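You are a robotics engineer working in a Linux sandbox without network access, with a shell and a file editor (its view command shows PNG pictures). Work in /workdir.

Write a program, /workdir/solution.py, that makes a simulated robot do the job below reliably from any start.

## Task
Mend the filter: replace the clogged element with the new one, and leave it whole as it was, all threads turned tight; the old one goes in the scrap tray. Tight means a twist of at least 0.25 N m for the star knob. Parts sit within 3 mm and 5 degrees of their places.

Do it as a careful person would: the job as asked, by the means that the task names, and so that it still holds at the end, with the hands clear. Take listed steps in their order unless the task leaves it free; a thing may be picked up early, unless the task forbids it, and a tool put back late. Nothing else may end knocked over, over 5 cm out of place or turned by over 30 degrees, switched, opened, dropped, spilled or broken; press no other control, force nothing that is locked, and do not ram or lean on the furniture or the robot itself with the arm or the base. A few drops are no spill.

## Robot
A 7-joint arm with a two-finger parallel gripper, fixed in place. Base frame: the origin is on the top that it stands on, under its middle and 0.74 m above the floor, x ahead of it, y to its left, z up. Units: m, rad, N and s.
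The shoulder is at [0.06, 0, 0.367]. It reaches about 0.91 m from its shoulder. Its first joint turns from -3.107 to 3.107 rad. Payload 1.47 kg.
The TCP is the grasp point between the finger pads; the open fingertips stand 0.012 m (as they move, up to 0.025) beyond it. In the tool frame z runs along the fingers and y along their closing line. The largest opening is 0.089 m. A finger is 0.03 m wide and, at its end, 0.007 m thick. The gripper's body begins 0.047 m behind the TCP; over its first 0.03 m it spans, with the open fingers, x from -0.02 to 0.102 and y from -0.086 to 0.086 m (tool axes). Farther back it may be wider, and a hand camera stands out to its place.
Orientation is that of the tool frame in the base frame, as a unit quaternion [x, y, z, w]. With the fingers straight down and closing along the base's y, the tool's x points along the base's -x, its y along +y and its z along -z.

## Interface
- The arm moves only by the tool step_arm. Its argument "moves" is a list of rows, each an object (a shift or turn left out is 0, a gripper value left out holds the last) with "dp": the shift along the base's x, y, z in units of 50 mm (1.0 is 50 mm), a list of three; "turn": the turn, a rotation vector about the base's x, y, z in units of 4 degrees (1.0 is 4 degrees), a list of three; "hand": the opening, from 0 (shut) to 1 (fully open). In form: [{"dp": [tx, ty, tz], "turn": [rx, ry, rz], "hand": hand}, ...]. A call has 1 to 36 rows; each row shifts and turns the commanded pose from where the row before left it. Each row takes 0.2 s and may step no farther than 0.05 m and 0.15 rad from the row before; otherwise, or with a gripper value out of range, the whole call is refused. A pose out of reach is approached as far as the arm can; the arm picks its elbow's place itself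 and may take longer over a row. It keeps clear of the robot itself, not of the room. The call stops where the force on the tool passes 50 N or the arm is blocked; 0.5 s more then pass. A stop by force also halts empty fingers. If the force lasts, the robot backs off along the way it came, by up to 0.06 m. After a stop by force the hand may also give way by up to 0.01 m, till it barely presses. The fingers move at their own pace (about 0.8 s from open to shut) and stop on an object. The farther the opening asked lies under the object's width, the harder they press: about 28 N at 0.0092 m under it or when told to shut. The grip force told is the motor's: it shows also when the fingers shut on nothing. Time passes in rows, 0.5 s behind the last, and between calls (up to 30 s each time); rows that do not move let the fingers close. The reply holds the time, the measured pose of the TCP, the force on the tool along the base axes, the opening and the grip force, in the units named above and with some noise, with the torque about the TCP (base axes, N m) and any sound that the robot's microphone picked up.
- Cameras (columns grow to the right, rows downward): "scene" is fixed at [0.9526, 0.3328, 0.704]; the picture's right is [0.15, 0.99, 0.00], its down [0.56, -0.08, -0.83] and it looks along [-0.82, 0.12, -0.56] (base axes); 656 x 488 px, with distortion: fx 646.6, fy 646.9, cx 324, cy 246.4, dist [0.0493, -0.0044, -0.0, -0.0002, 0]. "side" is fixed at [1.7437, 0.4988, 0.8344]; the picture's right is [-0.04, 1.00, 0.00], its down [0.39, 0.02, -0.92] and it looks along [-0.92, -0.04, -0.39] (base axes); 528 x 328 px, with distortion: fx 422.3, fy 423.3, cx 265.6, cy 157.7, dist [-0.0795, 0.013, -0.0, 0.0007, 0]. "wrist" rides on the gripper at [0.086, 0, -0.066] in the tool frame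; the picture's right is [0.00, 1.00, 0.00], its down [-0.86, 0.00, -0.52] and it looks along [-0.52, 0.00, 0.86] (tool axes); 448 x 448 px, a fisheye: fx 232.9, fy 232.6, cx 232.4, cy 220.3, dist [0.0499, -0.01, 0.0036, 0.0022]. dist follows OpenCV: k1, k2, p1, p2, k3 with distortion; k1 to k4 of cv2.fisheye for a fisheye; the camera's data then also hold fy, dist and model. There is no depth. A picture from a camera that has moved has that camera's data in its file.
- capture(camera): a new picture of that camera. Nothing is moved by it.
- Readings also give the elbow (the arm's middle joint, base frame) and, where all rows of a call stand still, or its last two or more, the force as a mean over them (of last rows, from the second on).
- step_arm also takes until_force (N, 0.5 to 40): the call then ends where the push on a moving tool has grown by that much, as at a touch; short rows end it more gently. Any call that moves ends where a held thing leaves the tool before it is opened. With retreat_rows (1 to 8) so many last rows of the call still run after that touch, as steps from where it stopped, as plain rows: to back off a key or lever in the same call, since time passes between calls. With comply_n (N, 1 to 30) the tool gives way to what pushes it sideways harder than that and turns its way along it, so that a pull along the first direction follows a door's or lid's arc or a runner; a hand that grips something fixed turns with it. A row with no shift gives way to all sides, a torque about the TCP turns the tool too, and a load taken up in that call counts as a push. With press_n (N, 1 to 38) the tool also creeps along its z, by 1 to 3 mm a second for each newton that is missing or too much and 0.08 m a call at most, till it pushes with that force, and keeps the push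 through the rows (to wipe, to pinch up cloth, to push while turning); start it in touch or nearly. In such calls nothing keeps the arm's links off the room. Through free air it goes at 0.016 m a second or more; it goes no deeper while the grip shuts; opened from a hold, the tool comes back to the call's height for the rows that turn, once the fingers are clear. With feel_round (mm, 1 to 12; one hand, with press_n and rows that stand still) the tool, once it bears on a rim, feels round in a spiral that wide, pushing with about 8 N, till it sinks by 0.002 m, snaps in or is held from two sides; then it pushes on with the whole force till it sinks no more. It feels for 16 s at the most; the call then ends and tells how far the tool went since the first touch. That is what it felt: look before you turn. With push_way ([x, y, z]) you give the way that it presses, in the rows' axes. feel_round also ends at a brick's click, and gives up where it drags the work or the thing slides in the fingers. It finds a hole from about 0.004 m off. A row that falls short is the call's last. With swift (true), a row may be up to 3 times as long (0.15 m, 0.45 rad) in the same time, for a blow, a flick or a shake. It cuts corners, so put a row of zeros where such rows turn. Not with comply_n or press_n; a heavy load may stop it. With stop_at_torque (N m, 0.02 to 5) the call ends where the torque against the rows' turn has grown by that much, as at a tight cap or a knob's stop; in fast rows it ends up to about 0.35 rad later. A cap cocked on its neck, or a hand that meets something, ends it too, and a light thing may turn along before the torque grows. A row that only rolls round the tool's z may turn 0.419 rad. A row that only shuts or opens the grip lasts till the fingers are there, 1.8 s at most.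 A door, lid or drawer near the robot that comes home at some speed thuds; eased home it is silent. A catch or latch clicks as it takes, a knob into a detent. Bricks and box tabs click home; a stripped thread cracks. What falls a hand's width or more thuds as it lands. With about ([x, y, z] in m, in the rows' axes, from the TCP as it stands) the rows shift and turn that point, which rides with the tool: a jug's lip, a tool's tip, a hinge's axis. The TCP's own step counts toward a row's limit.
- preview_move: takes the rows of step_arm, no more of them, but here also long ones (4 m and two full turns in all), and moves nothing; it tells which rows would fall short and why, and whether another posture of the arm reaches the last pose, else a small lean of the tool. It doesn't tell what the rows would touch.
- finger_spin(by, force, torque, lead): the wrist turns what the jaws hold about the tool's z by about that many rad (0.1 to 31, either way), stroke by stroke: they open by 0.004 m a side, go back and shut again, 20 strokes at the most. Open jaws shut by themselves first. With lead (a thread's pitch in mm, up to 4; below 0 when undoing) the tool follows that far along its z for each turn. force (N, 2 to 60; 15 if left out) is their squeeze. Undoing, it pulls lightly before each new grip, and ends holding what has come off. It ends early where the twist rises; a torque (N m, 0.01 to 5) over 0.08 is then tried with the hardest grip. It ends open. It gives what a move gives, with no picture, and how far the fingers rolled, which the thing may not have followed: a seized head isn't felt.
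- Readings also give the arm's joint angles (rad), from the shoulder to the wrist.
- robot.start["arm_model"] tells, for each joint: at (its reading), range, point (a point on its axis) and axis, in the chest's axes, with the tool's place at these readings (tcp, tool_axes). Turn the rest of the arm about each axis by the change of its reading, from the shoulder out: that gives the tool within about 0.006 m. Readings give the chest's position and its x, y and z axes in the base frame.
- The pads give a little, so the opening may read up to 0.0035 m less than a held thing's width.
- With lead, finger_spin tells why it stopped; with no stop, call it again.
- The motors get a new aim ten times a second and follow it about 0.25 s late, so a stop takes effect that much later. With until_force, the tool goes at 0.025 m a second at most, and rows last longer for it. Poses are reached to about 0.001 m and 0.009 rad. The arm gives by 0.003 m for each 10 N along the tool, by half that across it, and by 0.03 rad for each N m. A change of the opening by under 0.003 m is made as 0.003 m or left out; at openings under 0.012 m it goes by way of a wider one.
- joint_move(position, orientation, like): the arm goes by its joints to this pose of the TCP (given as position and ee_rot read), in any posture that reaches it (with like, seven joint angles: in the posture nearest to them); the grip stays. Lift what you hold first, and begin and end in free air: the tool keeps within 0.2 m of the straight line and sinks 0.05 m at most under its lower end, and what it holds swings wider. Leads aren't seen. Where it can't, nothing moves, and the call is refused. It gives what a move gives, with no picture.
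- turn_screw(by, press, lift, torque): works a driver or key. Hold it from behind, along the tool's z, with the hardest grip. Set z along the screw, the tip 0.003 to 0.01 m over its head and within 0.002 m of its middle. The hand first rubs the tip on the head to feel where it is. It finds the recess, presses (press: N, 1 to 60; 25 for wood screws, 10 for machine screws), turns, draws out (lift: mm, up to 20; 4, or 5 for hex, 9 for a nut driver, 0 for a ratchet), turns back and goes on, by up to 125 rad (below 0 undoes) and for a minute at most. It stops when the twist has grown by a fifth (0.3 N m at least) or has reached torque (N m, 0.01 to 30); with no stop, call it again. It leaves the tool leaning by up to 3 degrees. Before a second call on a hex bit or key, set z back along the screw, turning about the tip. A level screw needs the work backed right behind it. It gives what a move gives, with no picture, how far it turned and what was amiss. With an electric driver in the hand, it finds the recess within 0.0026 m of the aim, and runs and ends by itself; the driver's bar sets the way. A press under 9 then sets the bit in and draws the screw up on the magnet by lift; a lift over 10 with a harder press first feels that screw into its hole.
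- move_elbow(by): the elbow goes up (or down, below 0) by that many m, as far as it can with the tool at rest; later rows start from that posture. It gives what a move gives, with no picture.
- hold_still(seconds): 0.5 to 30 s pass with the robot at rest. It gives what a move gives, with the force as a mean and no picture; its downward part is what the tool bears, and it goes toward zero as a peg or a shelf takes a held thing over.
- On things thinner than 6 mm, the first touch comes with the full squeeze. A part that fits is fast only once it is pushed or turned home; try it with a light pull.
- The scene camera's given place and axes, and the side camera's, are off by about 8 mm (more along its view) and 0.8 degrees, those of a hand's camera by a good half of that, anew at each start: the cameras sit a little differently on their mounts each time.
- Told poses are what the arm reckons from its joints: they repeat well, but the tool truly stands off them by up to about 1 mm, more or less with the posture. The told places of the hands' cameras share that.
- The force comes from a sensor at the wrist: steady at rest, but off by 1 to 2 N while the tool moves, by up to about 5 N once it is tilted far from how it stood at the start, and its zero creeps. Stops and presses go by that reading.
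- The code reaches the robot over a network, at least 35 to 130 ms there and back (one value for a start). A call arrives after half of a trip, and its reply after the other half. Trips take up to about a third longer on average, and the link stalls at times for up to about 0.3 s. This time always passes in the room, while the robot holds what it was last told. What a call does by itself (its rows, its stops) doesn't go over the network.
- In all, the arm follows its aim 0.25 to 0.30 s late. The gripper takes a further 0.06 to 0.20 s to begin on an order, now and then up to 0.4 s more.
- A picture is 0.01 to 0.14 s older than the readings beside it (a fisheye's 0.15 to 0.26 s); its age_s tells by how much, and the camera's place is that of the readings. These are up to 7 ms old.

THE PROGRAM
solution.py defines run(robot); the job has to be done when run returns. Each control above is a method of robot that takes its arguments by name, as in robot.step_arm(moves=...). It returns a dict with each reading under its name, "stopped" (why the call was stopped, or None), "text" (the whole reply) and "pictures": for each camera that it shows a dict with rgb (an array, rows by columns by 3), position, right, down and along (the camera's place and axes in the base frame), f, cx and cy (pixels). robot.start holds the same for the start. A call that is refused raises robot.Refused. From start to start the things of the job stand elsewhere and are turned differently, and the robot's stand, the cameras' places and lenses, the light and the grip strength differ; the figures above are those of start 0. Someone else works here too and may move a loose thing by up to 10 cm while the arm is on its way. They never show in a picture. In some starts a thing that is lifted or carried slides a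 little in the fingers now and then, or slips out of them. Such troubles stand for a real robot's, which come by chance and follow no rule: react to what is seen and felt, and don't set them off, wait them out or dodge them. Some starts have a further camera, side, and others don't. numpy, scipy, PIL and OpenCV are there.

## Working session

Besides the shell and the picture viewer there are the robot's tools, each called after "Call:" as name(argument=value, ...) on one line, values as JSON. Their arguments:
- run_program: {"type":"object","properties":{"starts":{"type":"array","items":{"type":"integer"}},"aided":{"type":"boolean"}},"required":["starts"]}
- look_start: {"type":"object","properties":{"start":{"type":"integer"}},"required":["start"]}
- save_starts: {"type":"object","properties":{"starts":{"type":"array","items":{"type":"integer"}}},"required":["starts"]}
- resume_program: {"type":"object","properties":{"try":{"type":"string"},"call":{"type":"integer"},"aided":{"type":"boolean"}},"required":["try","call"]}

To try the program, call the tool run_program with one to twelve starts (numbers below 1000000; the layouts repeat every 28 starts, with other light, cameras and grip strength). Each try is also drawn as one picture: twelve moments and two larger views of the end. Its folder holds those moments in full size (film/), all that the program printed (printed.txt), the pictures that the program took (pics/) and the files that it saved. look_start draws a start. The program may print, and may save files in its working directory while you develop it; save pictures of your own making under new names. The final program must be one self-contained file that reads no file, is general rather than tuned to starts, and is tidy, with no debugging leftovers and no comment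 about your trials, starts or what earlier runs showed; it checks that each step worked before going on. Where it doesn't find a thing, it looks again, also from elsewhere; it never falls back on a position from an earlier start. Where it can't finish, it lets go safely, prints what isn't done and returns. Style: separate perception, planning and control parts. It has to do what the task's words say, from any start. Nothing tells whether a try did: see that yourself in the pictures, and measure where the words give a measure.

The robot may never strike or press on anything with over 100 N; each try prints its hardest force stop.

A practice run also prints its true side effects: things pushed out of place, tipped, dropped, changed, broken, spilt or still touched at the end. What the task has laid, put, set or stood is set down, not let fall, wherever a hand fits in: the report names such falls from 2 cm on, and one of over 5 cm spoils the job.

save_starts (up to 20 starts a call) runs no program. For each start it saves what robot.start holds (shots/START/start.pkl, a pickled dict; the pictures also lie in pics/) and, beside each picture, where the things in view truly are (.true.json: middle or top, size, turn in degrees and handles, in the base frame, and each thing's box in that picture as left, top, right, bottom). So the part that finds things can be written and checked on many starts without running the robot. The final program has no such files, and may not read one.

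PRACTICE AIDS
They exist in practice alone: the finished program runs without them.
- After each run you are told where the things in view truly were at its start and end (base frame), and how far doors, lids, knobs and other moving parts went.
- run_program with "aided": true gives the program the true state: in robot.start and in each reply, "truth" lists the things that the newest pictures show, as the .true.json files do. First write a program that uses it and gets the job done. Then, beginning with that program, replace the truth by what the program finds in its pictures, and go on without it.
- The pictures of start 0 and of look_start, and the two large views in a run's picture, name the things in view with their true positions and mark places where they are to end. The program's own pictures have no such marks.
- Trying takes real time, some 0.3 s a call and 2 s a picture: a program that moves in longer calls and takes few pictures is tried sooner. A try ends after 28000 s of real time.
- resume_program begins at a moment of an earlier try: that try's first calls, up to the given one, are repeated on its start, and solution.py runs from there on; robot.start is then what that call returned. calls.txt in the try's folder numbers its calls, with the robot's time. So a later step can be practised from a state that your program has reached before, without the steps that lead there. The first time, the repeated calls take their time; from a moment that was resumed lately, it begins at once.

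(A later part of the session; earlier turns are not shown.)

View /workdir/sheet0.png

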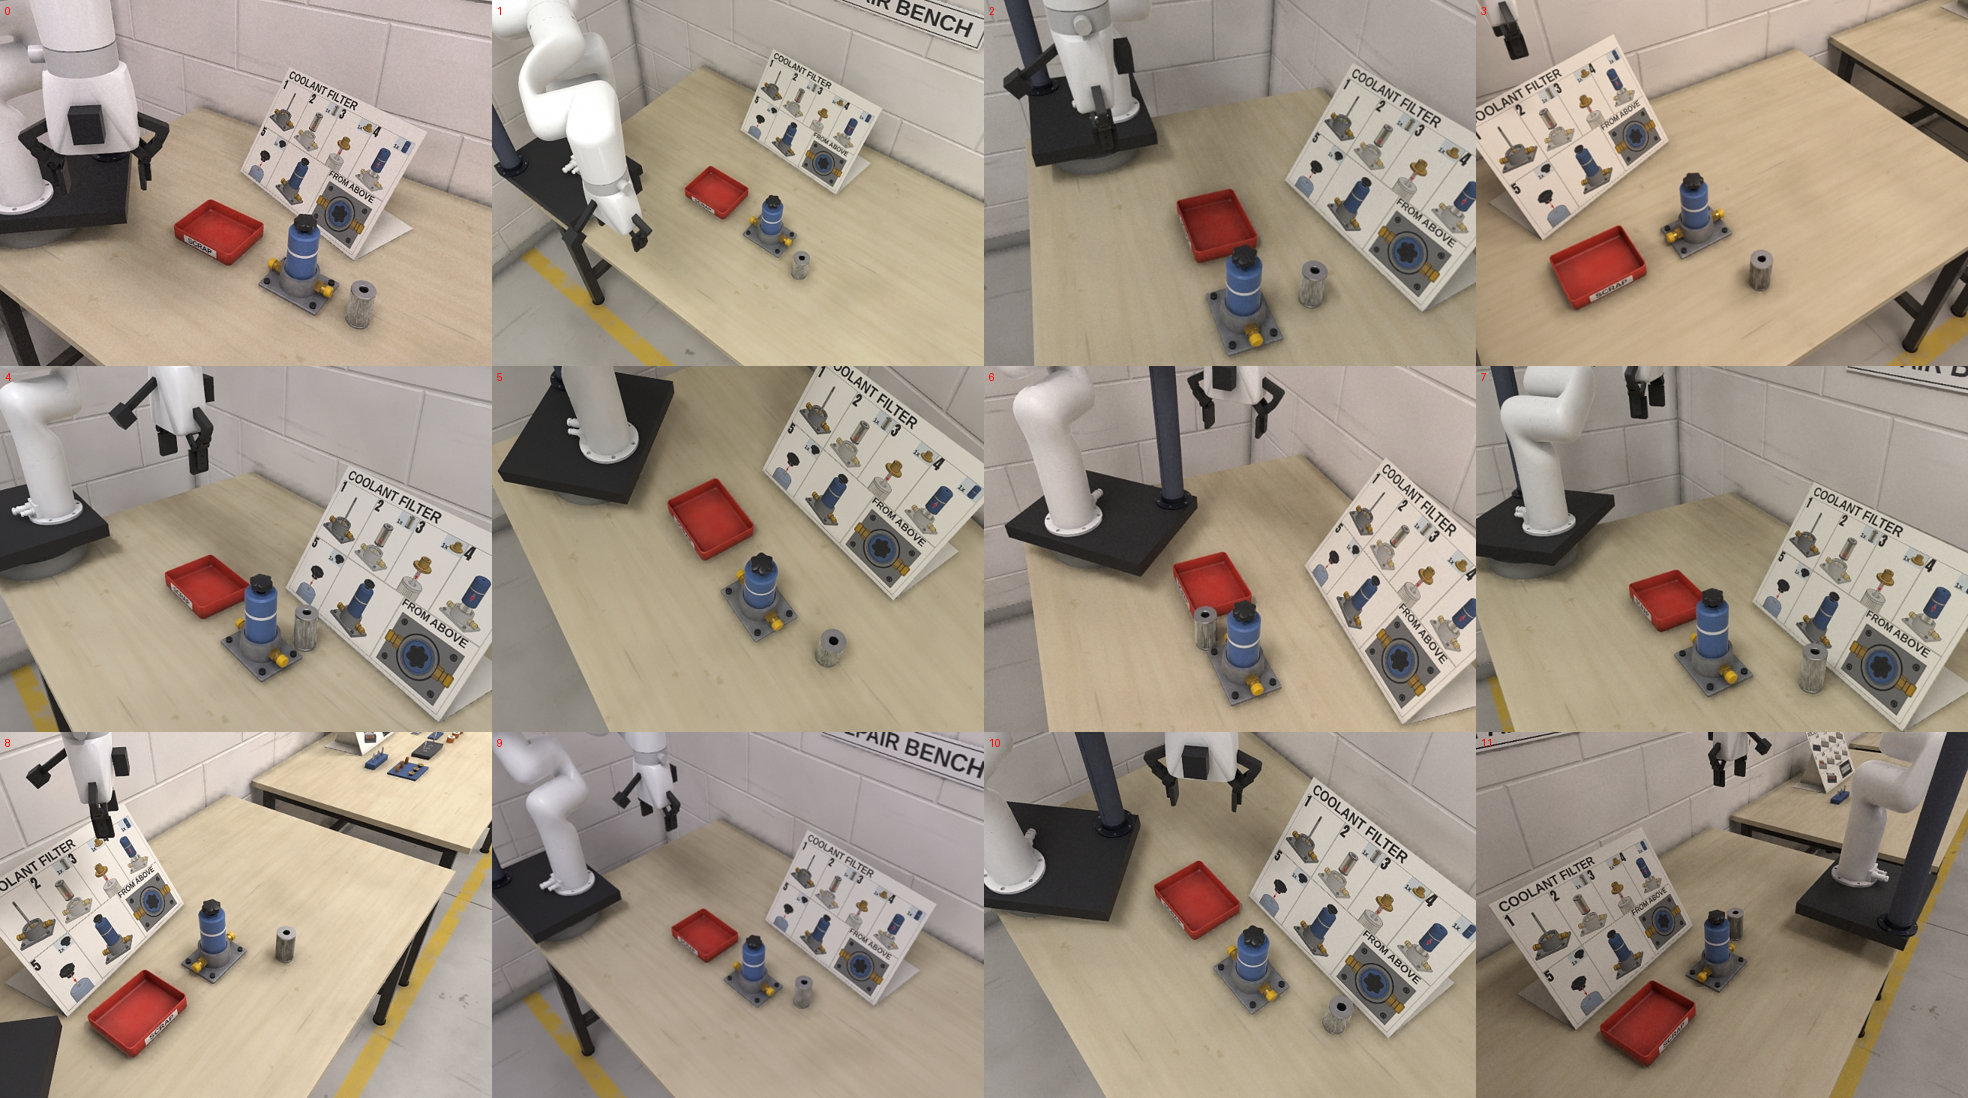

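View /workdir/sheet12.png

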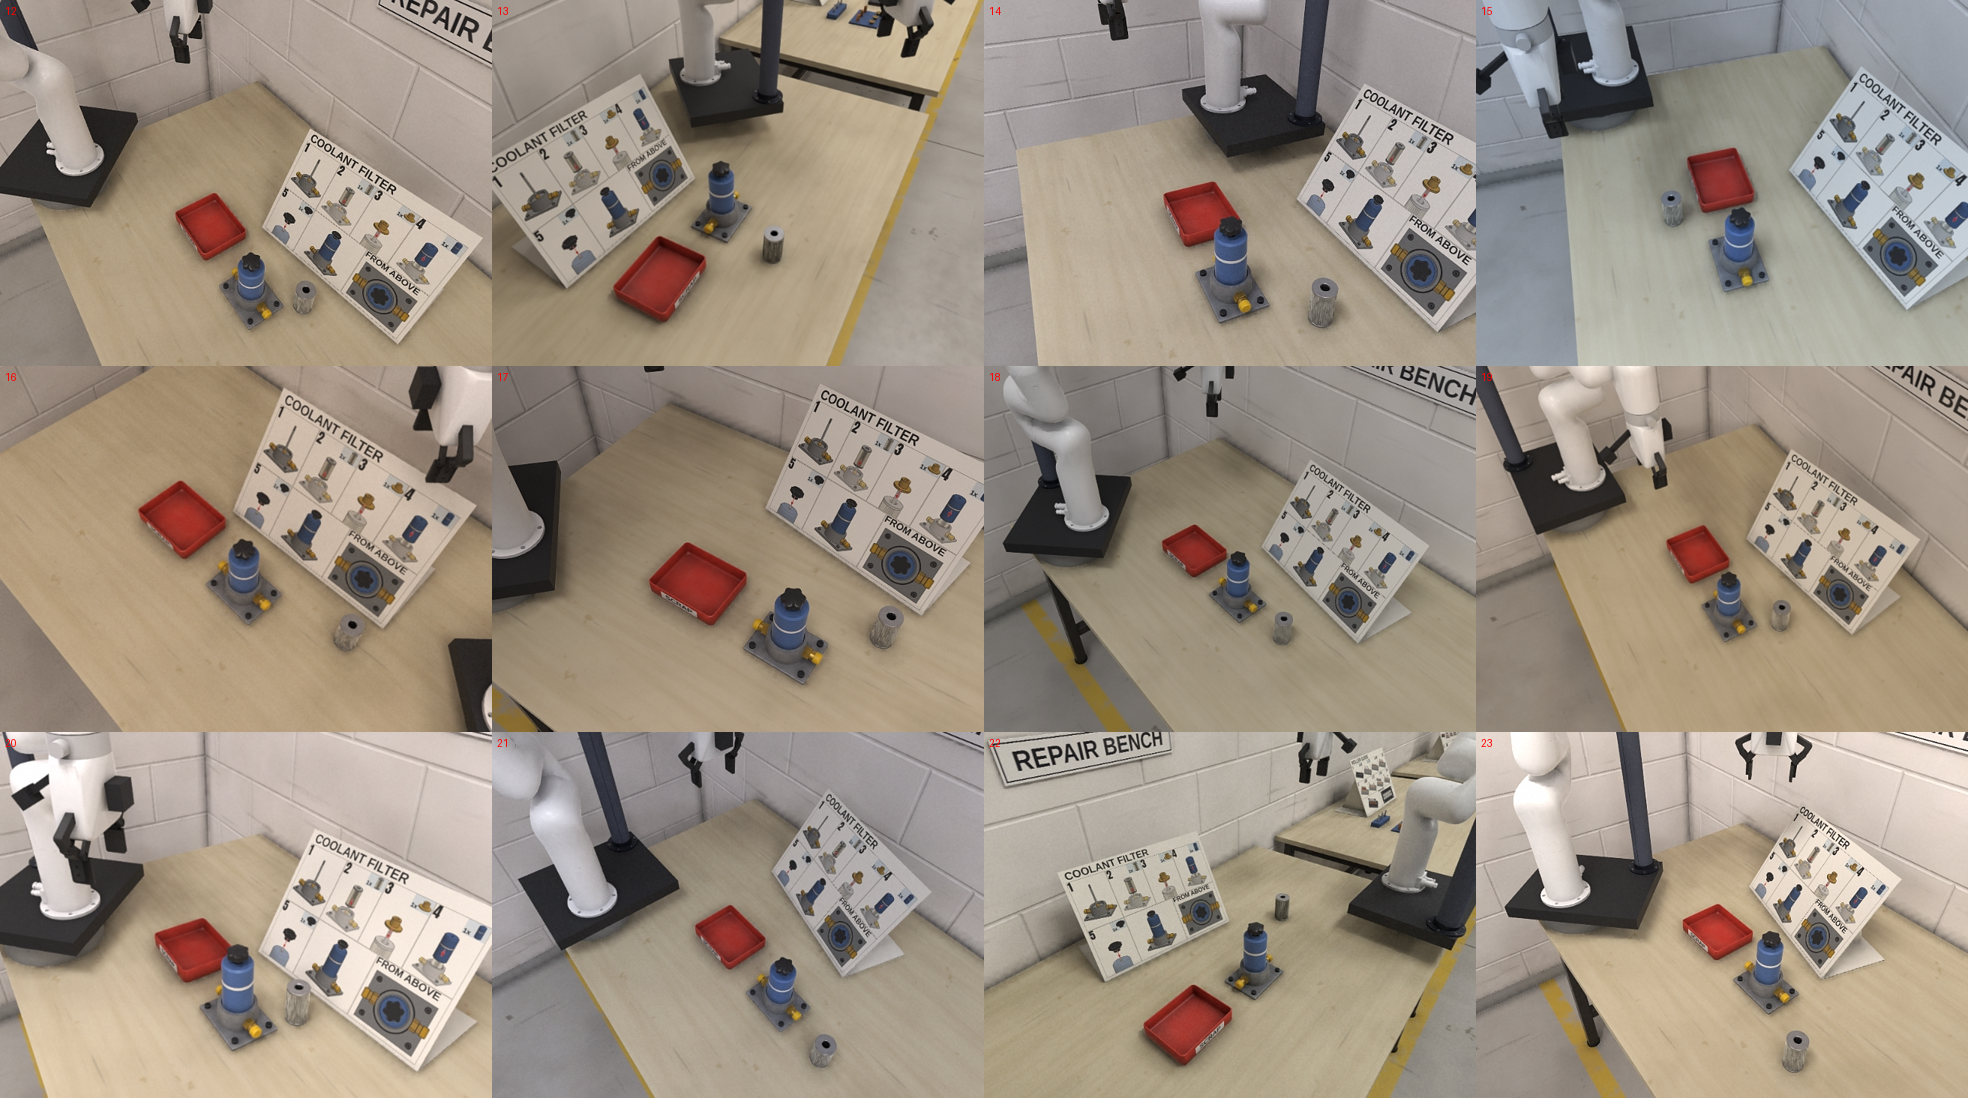

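```bash
mkdir -p /workdir/dev; cd /workdir; cat > dev/base.py <<'E'
import numpy as np, json, pickle, os
from scipy.spatial.transform import Rotation as Rot
def down(yaw):
    c,s=np.cos(yaw),np.sin(yaw)
    return np.array([[c,s,0],[s,-c,0],[0,0,-1.]])
class A:
    def __init__(s,robot):
        s.r=robot; s.last=robot.start; s.n=0
    def upd(s,rep,tag=''):
        s.last=rep
        print(tag,'t',rep.get('time'),'p',rep.get('position'),'yaw %.1f'%np.degrees(s.yaw),'F',rep.get('contact_force'),'T',rep.get('torque'),'gap',rep.get('finger_gap'),rep.get('grasp_force'),'q',rep.get('joint angles'),'stop',rep.get('stopped'),list(rep.get('pictures',{})))
        return rep
    @property
    def p(s): return np.array(s.last['position'])
    @property
    def R(s): return Rot.from_quat(s.last['ee_rot']).as_matrix()
    @property
    def yaw(s): return np.arctan2(s.R[1,0],s.R[0,0])
    def step(s,dp=(0,0,0),rv=(0,0,0),hand=None,v=0.045,n=None,tail=0,**kw):
        dp=np.array(dp,float); rv=np.array(rv,float)
        n=n or int(max(1,np.ceil(np.linalg.norm(dp)/v),np.ceil(np.linalg.norm(rv)/0.14)))
        row={'dp':list(map(float,dp/n/0.05)),'turn':list(map(float,np.degrees(rv/n)/4))}
        if hand is not None: row['hand']=float(hand)
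        rows=[row]*n+[{}]*tail
        return s.upd(s.r.step_arm(moves=rows,**kw),'step')
    def goto(s,p,yaw=None,R=None,**kw):
        if R is None: R=down(s.yaw if yaw is None else yaw)
        return s.step(np.array(p)-s.p,Rot.from_matrix(R@s.R.T).as_rotvec(),**kw)
    def hand(s,h): return s.upd(s.r.step_arm(moves=[{'hand':h}]),'hand')
    def cap(s,c='wrist'):
        rep=s.r.capture(camera=c); return rep
    def truth(s,rep=None):
        for t in (rep or s.last).get('truth',[]): print('   ',t)
E
cat dev/base.py > solution.py; cat >> solution.py <<'E'
def run(robot):
    print(os.getcwd(), os.listdir('.'), os.path.exists('/workdir/dev/base.py'))
    a=A(robot); print(robot.start.keys()); print(robot.start['truth'])
    T={t['name']:t for t in robot.start['truth']}
    c=np.array(T['star knob']['centre'])
    az=np.arctan2(c[1],c[0]-0.06)
    print(robot.preview_move(moves=[{'dp':[0,0,-1]}])['text'])
    rep=robot.joint_move(position=[c[0],c[1],0.30],orientation=list(Rot.from_matrix(down(az)).as_quat()))
    print(rep['text']); a.upd(rep)
    rep=a.cap(); print(rep.keys(), rep['text'])
    a.goto([c[0],c[1],0.22],az); print(a.last['text']); a.cap()
    a.goto([c[0],c[1],0.165],az); a.cap(); a.cap('scene')
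    rep=robot.finger_spin(by=-6.28,force=25,torque=1.0,lead=-1.25); print(rep['text']); a.upd(rep); a.cap(); a.truth(a.cap('scene'))
    for i in range(2):
        rep=robot.finger_spin(by=-20,force=25,torque=1.0,lead=-1.25); print(rep['text']); a.upd(rep); a.cap(); a.truth(a.cap('scene'))
E
```

```text
(no output)
```

Call:
run_program(starts=[0], aided=true)

```text
start 0: the program ran to its end; ended at 158 s after 17 calls; force stops 0; side effects: none; picture: runs/003_start0/film.png
truly, at the start (base frame, m): new element middle [0.394, 0.638, 0.04], turned 67.0 degrees; filter bowl middle [0.297, 0.552, 0.092], turned 45.0 degrees; star knob middle [0.297, 0.552, 0.156], turned 45.0 degrees; scrap tray top [0.127, 0.41, 0.004], turned 45.0 degrees
truly, at the end (base frame, m): new element middle [0.394, 0.638, 0.04], turned 67.0 degrees; filter bowl middle [0.297, 0.552, 0.092], turned 45.0 degrees; star knob middle [0.297, 0.552, 0.163], turned 46.0 degrees; scrap tray top [0.127, 0.41, 0.004], turned 45.0 degrees; scrap tray middle [0.127, 0.41, 0.018], turned 45.0 degrees; coolant filter leaflet middle [0.015, 0.674, 0.133], turned 27.0 degrees
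[[1.0, 0.0, 0.0], [0.0, 1.0, 0.0], [0.0, 0.0, 1.0]]
fingers rolled: -12.566
strokes: 5
 t 94.4 p [0.2972, 0.5518, 0.173] yaw -112.8 F [0.2, 0.4, -0.2] T [-0.06, 0.04, -0.01] gap 0.0576 0.0 q [0.571, 0.778, 0.766, 1.609, -0.616, 1.018, -2.78] stop None []
    {'name': 'new element', 'centre': [0.394, 0.638, 0.04], 'size': [0.044, 0.044, 0.08], 'yaw': 67.0, 'tilt': 0, 'foot_top_z': [0.0, 0.08]}
    {'name': 'filter bowl', 'centre': [0.297, 0.552, 0.092], 'size': [0.058, 0.058, 0.104], 'yaw': 45.0, 'tilt': 0, 'foot_top_z': [0.04, 0.144]}
    {'name': 'star knob', 'centre': [0.297, 0.552, 0.16], 'size': [0.04, 0.04, 0.024], 'yaw': 46.0, 'tilt': 0, 'foot_top_z': [0.148, 0.172]}
    {'name': 'scrap tray', 'top': [0.127, 0.41, 0.004], 'size': [0.154, 0.124], 'yaw': 45.0}
    {'name': 'scrap tray', 'centre': [0.127, 0.41, 0.018], 'size': [0.16, 0.13, 0.035], 'yaw': 45.0, 'tilt': 0, 'foot_top_z': [0.0, 0.035]}
    {'name': 'coolant filter leaflet', 'centre': [0.015, 0.674, 0.133], 'size': [0.42, 0.193, 0.265], 'yaw': 27.0, 'tilt': 0, 'foot_top_z': [0.0, 0.265]}
time: 157.3
position: [0.2971, 0.5515, 0.1765]
ee_rot: [-0.551, 0.834, 0.005, -0.001]
contact_force: [0.1, 0.5, -0.1]
mean force: [0.15, 0.51, -0.08]
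torque: [-0.08, 0.02, -0.01]
finger_gap: 0.0576
grasp_force: 0.0
joint angles: [0.504, 0.806, 0.852, 1.618, -0.675, 1.031, -2.747]
elbow: [0.247, 0.148, 0.5449]
chest position: [-0.0, 0.0, 0.3672]
chest axes: [[1.0, 0.0, 0.0], [0.0, 1.0, 0.0], [0.0, 0.0, 1.0]]
fingers rolled: -12.566
strokes: 5
 t 157.3 p [0.2971, 0.5515, 0.1765] yaw -113.1 F [0.1, 0.5, -0.1] T [-0.08, 0.02, -0.01] gap 0.0576 0.0 q [0.504, 0.806, 0.852, 1.618, -0.675, 1.031, -2.747] stop None []
    {'name': 'new element', 'centre': [0.394, 0.638, 0.04], 'size': [0.044, 0.044, 0.08], 'yaw': 67.0, 'tilt': 0, 'foot_top_z': [0.0, 0.08]}
    {'name': 'filter bowl', 'centre': [0.297, 0.552, 0.092], 'size': [0.058, 0.058, 0.104], 'yaw': 45.0, 'tilt': 0, 'foot_top_z': [0.04, 0.144]}
    {'name': 'star knob', 'centre': [0.297, 0.552, 0.163], 'size': [0.04, 0.04, 0.024], 'yaw': 46.0, 'tilt': 0, 'foot_top_z': [0.15, 0.175]}
    {'name': 'scrap tray', 'top': [0.127, 0.41, 0.004], 'size': [0.154, 0.124], 'yaw': 45.0}
    {'name': 'scrap tray', 'centre': [0.127, 0.41, 0.018], 'size': [0.16, 0.13, 0.035], 'yaw': 45.0, 'tilt': 0, 'foot_top_z': [0.0, 0.035]}
    {'name': 'coolant filter leaflet', 'centre': [0.015, 0.674, 0.133], 'size': [0.42, 0.193, 0.265], 'yaw': 27.0, 'tilt': 0, 'foot_top_z': [0.0, 0.265]}
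```

```bash
cd /workdir; ls -R runs/003_start0; cut -c1-400 runs/003_start0/printed.txt | head -90; cat runs/003_start0/calls.txt | cut -c1-200
```

```text
runs/003_start0:
calls.txt
film
film.png
pics
printed.txt
solution.py

runs/003_start0/film:
00_0s.png
01_5s.png
02_6s.png
03_6s.png
04_32s.png
05_32s.png
06_94s.png
07_95s.png
08_157s.png
09_157s.png
10_158s.png
11_158s.png

runs/003_start0/pics:
000_scene.json
000_scene.png
000_side.json
000_side.png
000_wrist.json
000_wrist.png
003_wrist.json
003_wrist.png
005_wrist.json
005_wrist.png
008_wrist.json
008_wrist.png
009_scene.json
009_scene.png
012_wrist.json
012_wrist.png
013_scene.json
013_scene.png
016_wrist.json
016_wrist.png
017_scene.json
017_scene.png
020_wrist.json
020_wrist.png
021_scene.json
021_scene.png
/workdir/runs/003_start0 ['.link', 'solution.py', 'printed.txt', 'pics'] True
dict_keys(['stopped', 'text', 'time', 'position', 'ee_rot', 'contact_force', 'torque', 'finger_gap', 'grasp_force', 'joint angles', 'elbow', 'chest position', 'chest axes', 'truth', 'pictures', 'arm_model'])
[{'name': 'new element', 'centre': [0.394, 0.638, 0.04], 'size': [0.044, 0.044, 0.08], 'yaw': 67.0, 'tilt': 0, 'foot_top_z': [0.0, 0.08]}, {'name': 'filter bowl', 'centre': [0.297, 0.552, 0.092], 'size': [0.058, 0.058, 0.104], 'yaw': 45.0, 'tilt': 0, 'foot_top_z': [0.04, 0.144]}, {'name': 'star knob', 'centre': [0.297, 0.552, 0.156], 'size': [0.04, 0.04, 0.024], 'yaw': 45.0, 'tilt': 0, 'foot_top_z
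every row is in reach
time: 3.6
position: [0.2971, 0.5521, 0.2998]
ee_rot: [0.836, 0.549, 0.003, 0.001]
contact_force: [0.1, 0.4, -0.8]
torque: [-0.05, 0.01, -0.01]
finger_gap: 0.0888
grasp_force: 0.1
joint angles: [1.545, 0.508, -0.49, 1.496, 0.246, 1.196, -0.147]
elbow: [0.09, 0.1819, 0.6001]
chest position: [-0.0, 0.0, 0.3672]
chest axes: [[1.0, 0.0001, 0.0], [-0.0001, 1.0, 0.0], [0.0, 0.0, 1.0]]
 t 3.6 p [0.2971, 0.5521, 0.2998] yaw 66.6 F [0.1, 0.4, -0.8] T [-0.05, 0.01, -0.01] gap 0.0888 0.1 q [1.545, 0.508, -0.49, 1.496, 0.246, 1.196, -0.147] stop None []
dict_keys(['stopped', 'text', 'taken', 'truth', 'pictures']) taken
step t 5.0 p [0.2972, 0.5516, 0.2196] yaw 66.7 F [0.1, 0.2, -0.4] T [-0.03, 0.01, 0.0] gap 0.0888 0.0 q [1.543, 0.595, -0.476, 1.602, 0.312, 1.023, -0.192] stop None []
time: 5.0
position: [0.2972, 0.5516, 0.2196]
ee_rot: [0.835, 0.55, -0.003, -0.001]
contact_force: [0.1, 0.2, -0.4]
torque: [-0.03, 0.01, 0.0]
finger_gap: 0.0888
grasp_force: 0.0
joint angles: [1.543, 0.595, -0.476, 1.602, 0.312, 1.023, -0.192]
elbow: [0.0899, 0.2019, 0.583]
joints allow a turn about the tool's z of: [3.665, -3.142]
chest position: [-0.0, 0.0, 0.3672]
chest axes: [[1.0, 0.0, 0.0], [0.0, 1.0, 0.0], [0.0, 0.0, 1.0]]
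step t 6.2 p [0.2974, 0.5525, 0.1661] yaw 66.6 F [0.3, 0.2, -0.4] T [-0.02, 0.03, 0.0] gap 0.0888 0.2 q [1.517, 0.672, -0.433, 1.639, 0.344, 0.908, -0.211] stop None []
time: 31.8
position: [0.2971, 0.5517, 0.17]
ee_rot: [-0.551, 0.835, 0.001, 0.001]
contact_force: [0.6, 0.2, -0.5]
mean force: [0.48, 0.15, -0.55]
torque: [-0.02, 0.1, 0.0]
finger_gap: 0.0576
grasp_force: 0.1
joint angles: [0.803, 0.661, 0.442, 1.646, -0.34, 0.906, -2.934]
elbow: [0.1951, 0.1718, 0.5689]
chest position: [-0.0, 0.0, 0.3672]
chest axes: [[1.0, 0.0, 0.0], [0.0, 1.0, 0.0], [0.0, 0.0, 1.0]]
fingers rolled: -6.283
strokes: 3
 t 31.8 p [0.2971, 0.5517, 0.17] yaw -113.2 F [0.6, 0.2, -0.5] T [-0.02, 0.1, 0.0] gap 0.0576 0.1 q [0.803, 0.661, 0.442, 1.646, -0.34, 0.906, -2.934] stop None []
    {'name': 'new element', 'centre': [0.394, 0.638, 0.04], 'size': [0.044, 0.044, 0.08], 'yaw': 67.0, 'tilt': 0, 'foot_top_z': [0.0, 0.08]}
    {'name': 'filter bowl', 'centre': [0.297, 0.552, 0.092], 'size': [0.058, 0.058, 0.104], 'yaw': 45.0, 'tilt': 0, 'foot_top_z': [0.04, 0.144]}
    {'name': 'star knob', 'centre': [0.297, 0.552, 0.158], 'size': [0.04, 0.04, 0.024], 'yaw': 45.0, 'tilt': 0, 'foot_top_z': [0.145, 0.17]}
    {'name': 'scrap tray', 'top': [0.127, 0.41, 0.004], 'size': [0.154, 0.124], 'yaw': 45.0}
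    {'name': 'scrap tray', 'centre': [0.127, 0.41, 0.018], 'size': [0.16, 0.13, 0.035], 'yaw': 45.0, 'tilt': 0, 'foot_top_z': [0.0, 0.035]}
    {'name': 'coolant filter leaflet', 'centre': [0.015, 0.674, 0.133], 'size': [0.42, 0.193, 0.265], 'yaw': 27.0, 'tilt': 0, 'foot_top_z': [0.0, 0.265]}
time: 94.4
position: [0.2972, 0.5518, 0.173]
ee_rot: [-0.553, 0.833, -0.004, -0.001]
contact_force: [0.2, 0.4, -0.2]
mean force: [0.14, 0.36, -0.27]
torque: [-0.06, 0.04, -0.01]
finger_gap: 0.0576
grasp_force: 0.0
joint angles: [0.571, 0.778, 0.766, 1.609, -0.616, 1.018, -2.78]
elbow: [0.236, 0.1559, 0.5489]
chest position: [-0.0, 0.0, 0.3672]
chest axes: [[1.0, 0.0, 0.0], [0.0, 1.0, 0.0], [0.0, 0.0, 1.0]]
fingers rolled: -12.566
strokes: 5
 t 94.4 p [0.2972, 0.5518, 0.173] yaw -112.8 F [0.2, 0.4, -0.2] T [-0.06, 0.04, -0.01] gap 0.0576 0.0 q [0.571, 0.778, 0.766, 1.609, -0.616, 1.018, -2.78] stop None []
    {'name': 'new element', 'centre': [0.394, 0.638, 0.04], 'size': [0.044, 0.044, 0.08], 'yaw': 67.0, 'tilt': 0, 'foot_top_z': [0.0, 0.08]}
    {'name': 'filter bowl', 'centre': [0.297, 0.552, 0.092], 'size': [0.058, 0.058, 0.104], 'yaw': 45.0, 'tilt': 0, 'foot_top_z': [0.04, 0.144]}
    {'name': 'star knob', 'centre': [0.297, 0.552, 0.16], 'size': [0.04, 0.04, 0.024], 'yaw': 46.0, 'tilt': 0, 'foot_top_z': [0.148, 0.172]}
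    {'name': 'scrap tray', 'top': [0.127, 0.41, 0.004], 'size': [0.154, 0.124], 'yaw': 45.0}
    {'name': 'scrap tray', 'centre': [0.127, 0.41, 0.018], 'size': [0.16, 0.13, 0.035], 'yaw': 45.0, 'tilt': 0, 'foot_top_z': [0.0, 0.035]}
    {'name': 'coolant filter leaflet', 'centre': [0.015, 0.674, 0.133], 'size': [0.42, 0.193, 0.265], 'yaw': 27.0, 'tilt': 0, 'foot_top_z': [0.0, 0.265]}
time: 157.3
position: [0.2971, 0.5515, 0.1765]
ee_rot: [-0.551, 0.834, 0.005, -0.001]
contact_force: [0.1, 0.5, -0.1]
mean force: [0.15, 0.51, -0.08]
torque: [-0.08, 0.02, -0.01]
finger_gap: 0.0576
grasp_force: 0.0
joint angles: [0.504, 0.806, 0.852, 1.618, -0.675, 1.031, -2.747]
elbow: [0.247, 0.148, 0.5449]
chest position: [-0.0, 0.0, 0.3672]
chest axes: [[1.0, 0.0, 0.0], [0.0, 1.0, 0.0], [0.0, 0.0, 1.0]]
fingers rolled: -12.566
strokes: 5
 t 157.3 p [0.2971, 0.5515, 0.1765] yaw -113.1 F [0.1, 0.5, -0.1] T [-0.08, 0.02, -0.01] gap 0.0576 0.0 q [0.504, 0.806, 0.852, 1.618, -0.675, 1.031, -2.747] stop None []
    {'name': 'new element', 'centre': [0.394, 0.638, 0.04], 'size': [0.044, 0.044, 0.08], 'yaw': 67.0, 'tilt': 0, 'foot_top_z': [0.0, 0.08]}
    {'name': 'filter bowl', 'centre': [0.297, 0.552, 0.092], 'size': [0.058, 0.058, 0.104], 'yaw': 45.0, 'tilt': 0, 'foot_top_z': [0.04, 0.144]}
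1 0.1 s preview_move
2 3.6 s joint_move
3 3.8 s capture
4 5.0 s step_arm
5 5.1 s capture
6 6.2 s step_arm
7 6.3 s capture
8 6.4 s capture
9 31.8 s finger_spin
10 31.9 s capture
11 32.1 s capture
12 94.4 s finger_spin
13 94.5 s capture
14 94.7 s capture
15 157.3 s finger_spin
16 157.4 s capture
17 157.6 s capture
```

View /workdir/runs/003_start0/film.png

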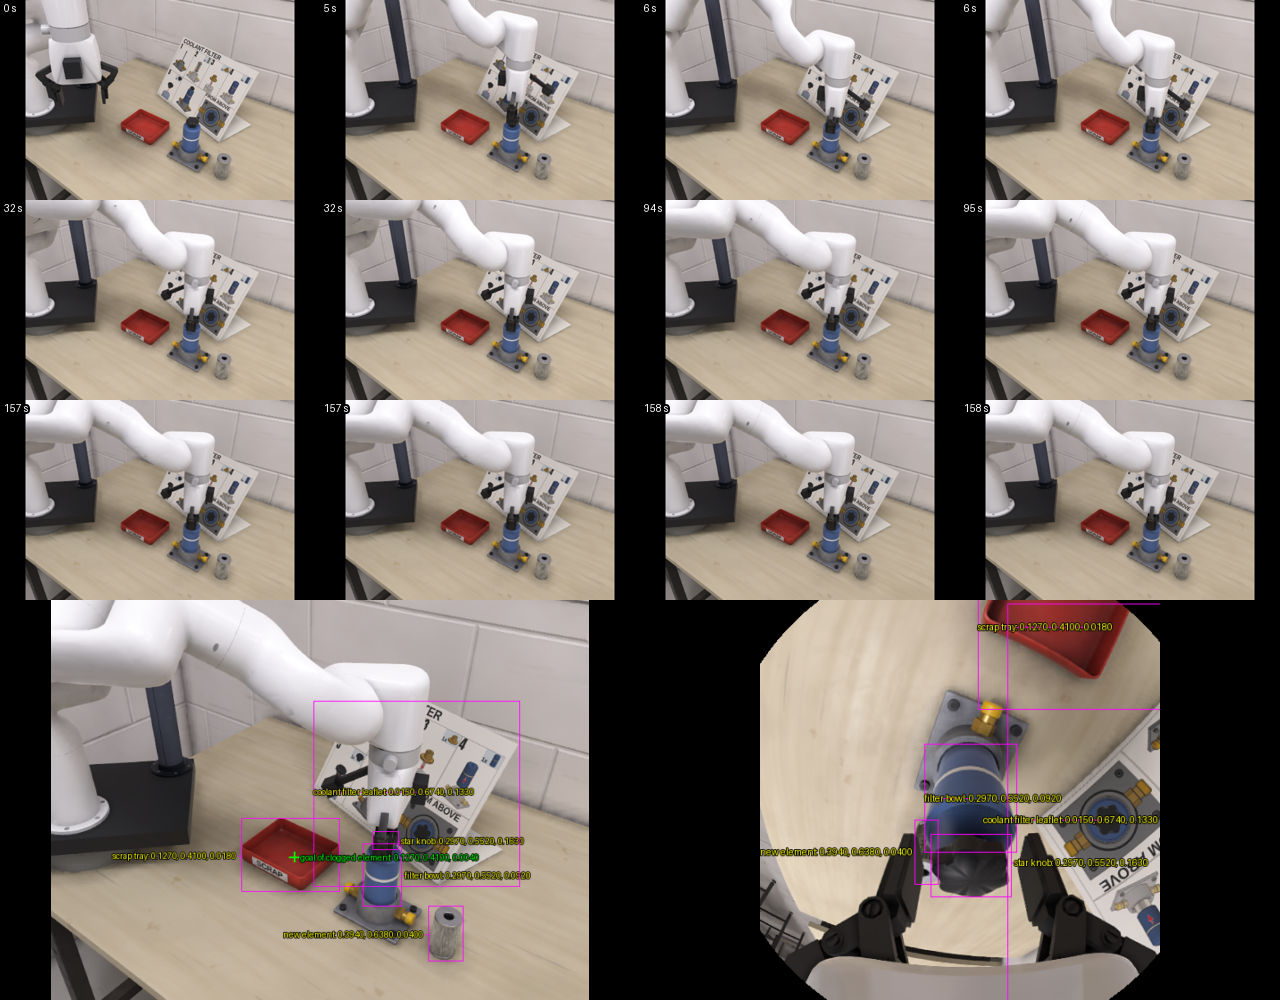

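```bash
cd /workdir; cat dev/base.py > solution.py; cat >> solution.py <<'E'
def short(t): return ' | '.join(l for l in t.split('\n') if not l.startswith(('chest','elbow','joint angles','position','ee_rot','time')))
def run(robot):
    a=A(robot)
    a.upd(robot.hold_still(seconds=0.5))
    for i in range(3):
        rep=robot.finger_spin(by=-20,force=25,torque=1.0,lead=-1.25); print(short(rep['text'])); a.upd(rep); r=a.cap(); print([t for t in r['truth'] if 'knob' in t['name']])
        if rep['grasp_force']>3: break
    a.step((0,0,0.04)); a.cap(); a.truth(a.cap('scene'))
E
```

```text
(no output)
```

Call:
resume_program(try="003_start0", call=15, aided=true)

```text
start 0: the program ran to its end; ended at 192 s after 6 calls; force stops 0; side effects: cf knob is still touched; picture: runs/004_start0/film.png
truly, at the start (base frame, m): new element middle [0.394, 0.638, 0.04], turned 67.0 degrees; filter bowl middle [0.297, 0.552, 0.092], turned 45.0 degrees; star knob middle [0.297, 0.552, 0.156], turned 45.0 degrees; scrap tray top [0.127, 0.41, 0.004], turned 45.0 degrees
truly, at the end (base frame, m): new element middle [0.394, 0.638, 0.04], turned 67.0 degrees; filter bowl middle [0.297, 0.552, 0.092], turned 45.0 degrees; star knob middle [0.297, 0.552, 0.209], turned 47.0 degrees; scrap tray top [0.127, 0.41, 0.004], turned 45.0 degrees; scrap tray middle [0.127, 0.41, 0.018], turned 45.0 degrees; coolant filter leaflet middle [0.015, 0.674, 0.133], turned 27.0 degrees
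 t 158.4 p [0.2973, 0.5516, 0.1765] yaw -113.1 F [0.2, 0.6, -0.2] T [-0.09, 0.03, -0.01] gap 0.0576 0.1 q [0.504, 0.806, 0.852, 1.618, -0.675, 1.031, -2.747] stop None []
contact_force: [0.4, 0.1, -0.7] | torque: [-0.02, 0.05, -0.01] | finger_gap: 0.0392 | grasp_force: 27.9 | fingers rolled: -6.283 | strokes: 3 | stopped: it has come off its thread and is still held
 t 190.3 p [0.2971, 0.5511, 0.1832] yaw -112.8 F [0.4, 0.1, -0.7] T [-0.02, 0.05, -0.01] gap 0.0392 27.9 q [0.494, 0.806, 0.874, 1.613, -0.684, 1.054, -2.747] stop it has come off its thread and is still held []
[{'name': 'star knob', 'centre': [0.297, 0.551, 0.169], 'size': [0.04, 0.04, 0.024], 'yaw': 47.0, 'tilt': 1, 'foot_top_z': [0.156, 0.181]}]
step t 191.4 p [0.2973, 0.5511, 0.2233] yaw -112.8 F [0.1, -0.1, 0.0] T [0.02, 0.02, -0.01] gap 0.0392 28.2 q [0.475, 0.75, 0.915, 1.583, -0.637, 1.127, -2.775] stop None []
    {'name': 'new element', 'centre': [0.394, 0.638, 0.04], 'size': [0.044, 0.044, 0.08], 'yaw': 67.0, 'tilt': 0, 'foot_top_z': [0.0, 0.08]}
    {'name': 'filter bowl', 'centre': [0.297, 0.552, 0.092], 'size': [0.058, 0.058, 0.104], 'yaw': 45.0, 'tilt': 0, 'foot_top_z': [0.04, 0.144]}
    {'name': 'star knob', 'centre': [0.297, 0.552, 0.209], 'size': [0.04, 0.04, 0.024], 'yaw': 47.0, 'tilt': 1, 'foot_top_z': [0.197, 0.222]}
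    {'name': 'scrap tray', 'top': [0.127, 0.41, 0.004], 'size': [0.154, 0.124], 'yaw': 45.0}
    {'name': 'scrap tray', 'centre': [0.127, 0.41, 0.018], 'size': [0.16, 0.13, 0.035], 'yaw': 45.0, 'tilt': 0, 'foot_top_z': [0.0, 0.035]}
    {'name': 'coolant filter leaflet', 'centre': [0.015, 0.674, 0.133], 'size': [0.42, 0.193, 0.265], 'yaw': 27.0, 'tilt': 0, 'foot_top_z': [0.0, 0.265]}
```

```bash
cd /workdir; ls runs; python3 -c "
from PIL import Image
W=Image.new('RGB',(448*3,448))
for i,n in enumerate(['003','005','008']): W.paste(Image.open(f'runs/003_start0/pics/{n}_wrist.png'),(448*i,0))
W.save('v.png')"
```

```text
003_start0
004_start0
```

View /workdir/v.png

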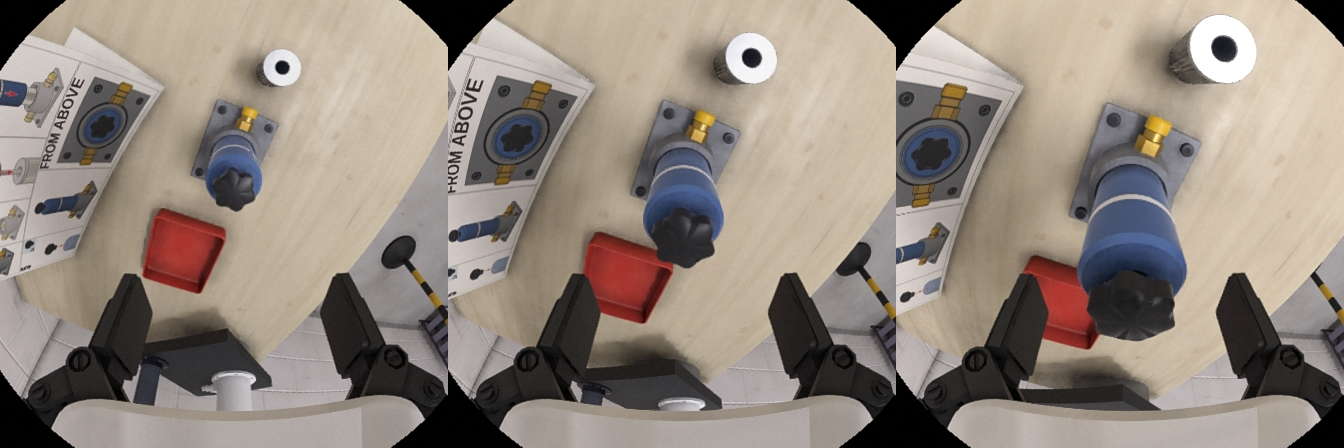

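```bash
cd /workdir; cat runs/004_start0/calls.txt | tail -8; cat dev/base.py > solution.py; cat >> solution.py <<'E'
def short(t): return ' | '.join(l for l in t.split('\n') if not l.startswith(('chest','elbow','joint angles','position','ee_rot','time')))
def tr(rep,*names):
    for t in rep.get('truth',[]):
        if not any(k in t['name'] for k in ('tray','leaflet')): print('    ',t)
def run(robot):
    a=A(robot)
    a.upd(robot.hold_still(seconds=0.5))
    c=np.array([0.297,0.552]); az=np.arctan2(c[1],c[0]-.06)
    a.goto([c[0],c[1],0.26],az+1.6); a.goto([c[0],c[1],0.26],az); a.cap()
    k=c+[0.10,-0.12]
    a.goto([k[0],k[1],0.26],az); a.cap('scene')
    a.goto([k[0],k[1],0.04],az); a.cap(); 
    a.step((0,0,-0.03),v=0.003,until_force=3); print(short(a.last['text'])); tr(a.cap())
    a.hand(0.8); a.step((0,0,0.08)); tr(a.cap())
    a.goto([k[0],k[1],0.24],az,hand=1)
    a.goto([c[0],c[1],0.24],az); a.cap()
    a.goto([c[0],c[1],0.19],az); a.cap()
    a.goto([c[0],c[1],0.135],az,v=0.02,until_force=8); a.cap()
    a.hand(0); a.cap()
    a.step((0,0,0.02),v=0.004); tr(a.cap())
    a.step((0,0,0.12),v=0.015); tr(a.cap()); tr(a.cap('scene'))
    b=c+[-0.02,-0.17]
    a.goto([b[0],b[1],a.p[2]],az); a.cap()
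    a.goto([b[0],b[1],0.105],az); a.step((0,0,-0.03),v=0.003,until_force=3); tr(a.cap())
    a.hand(1); a.step((0,0,0.08)); tr(a.cap())
    a.goto([b[0],b[1],0.24],az)
    a.goto([c[0],c[1],0.24],az); tr(a.cap())
    a.goto([c[0],c[1],0.18],az); tr(a.cap()); tr(a.cap('scene'))
E
```

```text
14 94.7 s capture
15 157.3 s finger_spin
16 158.4 s hold_still
17 190.3 s finger_spin
18 190.4 s capture
19 191.4 s step_arm
20 191.6 s capture
21 191.7 s capture
```

Call:
resume_program(try="004_start0", call=19, aided=true)

```text
start 0: the program ran to its end; ended at 233 s after 41 calls; force stops 0; side effects: none; picture: runs/005_start0/film.png
truly, at the start (base frame, m): new element middle [0.394, 0.638, 0.04], turned 67.0 degrees; filter bowl middle [0.297, 0.552, 0.092], turned 45.0 degrees; star knob middle [0.297, 0.552, 0.156], turned 45.0 degrees; scrap tray top [0.127, 0.41, 0.004], turned 45.0 degrees
truly, at the end (base frame, m): new element middle [0.394, 0.638, 0.04], turned 67.0 degrees; brass end cap middle [0.297, 0.552, 0.13], turned 45.0 degrees; filter bowl middle [0.277, 0.383, 0.052], turned 45.0 degrees; star knob middle [0.397, 0.432, 0.012], turned -133.0 degrees; clogged element middle [0.297, 0.552, 0.08], turned 45.0 degrees; scrap tray top [0.127, 0.41, 0.004], turned 45.0 degrees; scrap tray middle [0.127, 0.41, 0.018], turned 45.0 degrees; coolant filter leaflet middle [0.015, 0.674, 0.133], turned 27.0 degrees
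 [0.297, 0.5527, 0.2394] yaw 66.6 F [0.1, -0.2, -0.5] T [0.04, 0.01, -0.01] gap 0.0884 0.0 q [0.822, 0.569, 0.436, 1.569, -0.267, 1.07, 0.166] stop None []
     {'name': 'new element', 'centre': [0.394, 0.638, 0.04], 'size': [0.044, 0.044, 0.08], 'yaw': 67.0, 'tilt': 0, 'foot_top_z': [0.0, 0.08]}
     {'name': 'brass end cap', 'centre': [0.297, 0.552, 0.13], 'size': [0.038, 0.038, 0.019], 'yaw': 45.0, 'tilt': 0, 'foot_top_z': [0.12, 0.139]}
     {'name': 'filter bowl', 'centre': [0.277, 0.383, 0.052], 'size': [0.058, 0.058, 0.104], 'yaw': 45.0, 'tilt': 0, 'foot_top_z': [0.0, 0.104]}
     {'name': 'star knob', 'centre': [0.397, 0.432, 0.012], 'size': [0.04, 0.04, 0.024], 'yaw': -133.0, 'tilt': 0, 'foot_top_z': [0.0, 0.025]}
     {'name': 'clogged element', 'centre': [0.297, 0.552, 0.08], 'size': [0.044, 0.044, 0.08], 'yaw': 45.0, 'tilt': 0, 'foot_top_z': [0.04, 0.12]}
step t 232.8 p [0.2971, 0.5519, 0.1799] yaw 67.2 F [0.2, 0.2, -0.2] T [-0.03, 0.05, -0.01] gap 0.0884 0.0 q [0.829, 0.639, 0.412, 1.642, -0.305, 0.922, 0.182] stop None []
     {'name': 'new element', 'centre': [0.394, 0.638, 0.04], 'size': [0.044, 0.044, 0.08], 'yaw': 67.0, 'tilt': 0, 'foot_top_z': [0.0, 0.08]}
     {'name': 'brass end cap', 'centre': [0.297, 0.552, 0.13], 'size': [0.038, 0.038, 0.019], 'yaw': 45.0, 'tilt': 0, 'foot_top_z': [0.12, 0.139]}
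     {'name': 'filter bowl', 'centre': [0.277, 0.383, 0.052], 'size': [0.058, 0.058, 0.104], 'yaw': 45.0, 'tilt': 0, 'foot_top_z': [0.0, 0.104]}
     {'name': 'star knob', 'centre': [0.397, 0.432, 0.012], 'size': [0.04, 0.04, 0.024], 'yaw': -133.0, 'tilt': 0, 'foot_top_z': [0.0, 0.025]}
     {'name': 'clogged element', 'centre': [0.297, 0.552, 0.08], 'size': [0.044, 0.044, 0.08], 'yaw': 45.0, 'tilt': 0, 'foot_top_z': [0.04, 0.12]}
     {'name': 'new element', 'centre': [0.394, 0.638, 0.04], 'size': [0.044, 0.044, 0.08], 'yaw': 67.0, 'tilt': 0, 'foot_top_z': [0.0, 0.08]}
     {'name': 'brass end cap', 'centre': [0.297, 0.552, 0.13], 'size': [0.038, 0.038, 0.019], 'yaw': 45.0, 'tilt': 0, 'foot_top_z': [0.12, 0.139]}
     {'name': 'filter bowl', 'centre': [0.277, 0.383, 0.052], 'size': [0.058, 0.058, 0.104], 'yaw': 45.0, 'tilt': 0, 'foot_top_z': [0.0, 0.104]}
     {'name': 'star knob', 'centre': [0.397, 0.432, 0.012], 'size': [0.04, 0.04, 0.024], 'yaw': -133.0, 'tilt': 0, 'foot_top_z': [0.0, 0.025]}
     {'name': 'clogged element', 'centre': [0.297, 0.552, 0.08], 'size': [0.044, 0.044, 0.08], 'yaw': 45.0, 'tilt': 0, 'foot_top_z': [0.04, 0.12]}
```

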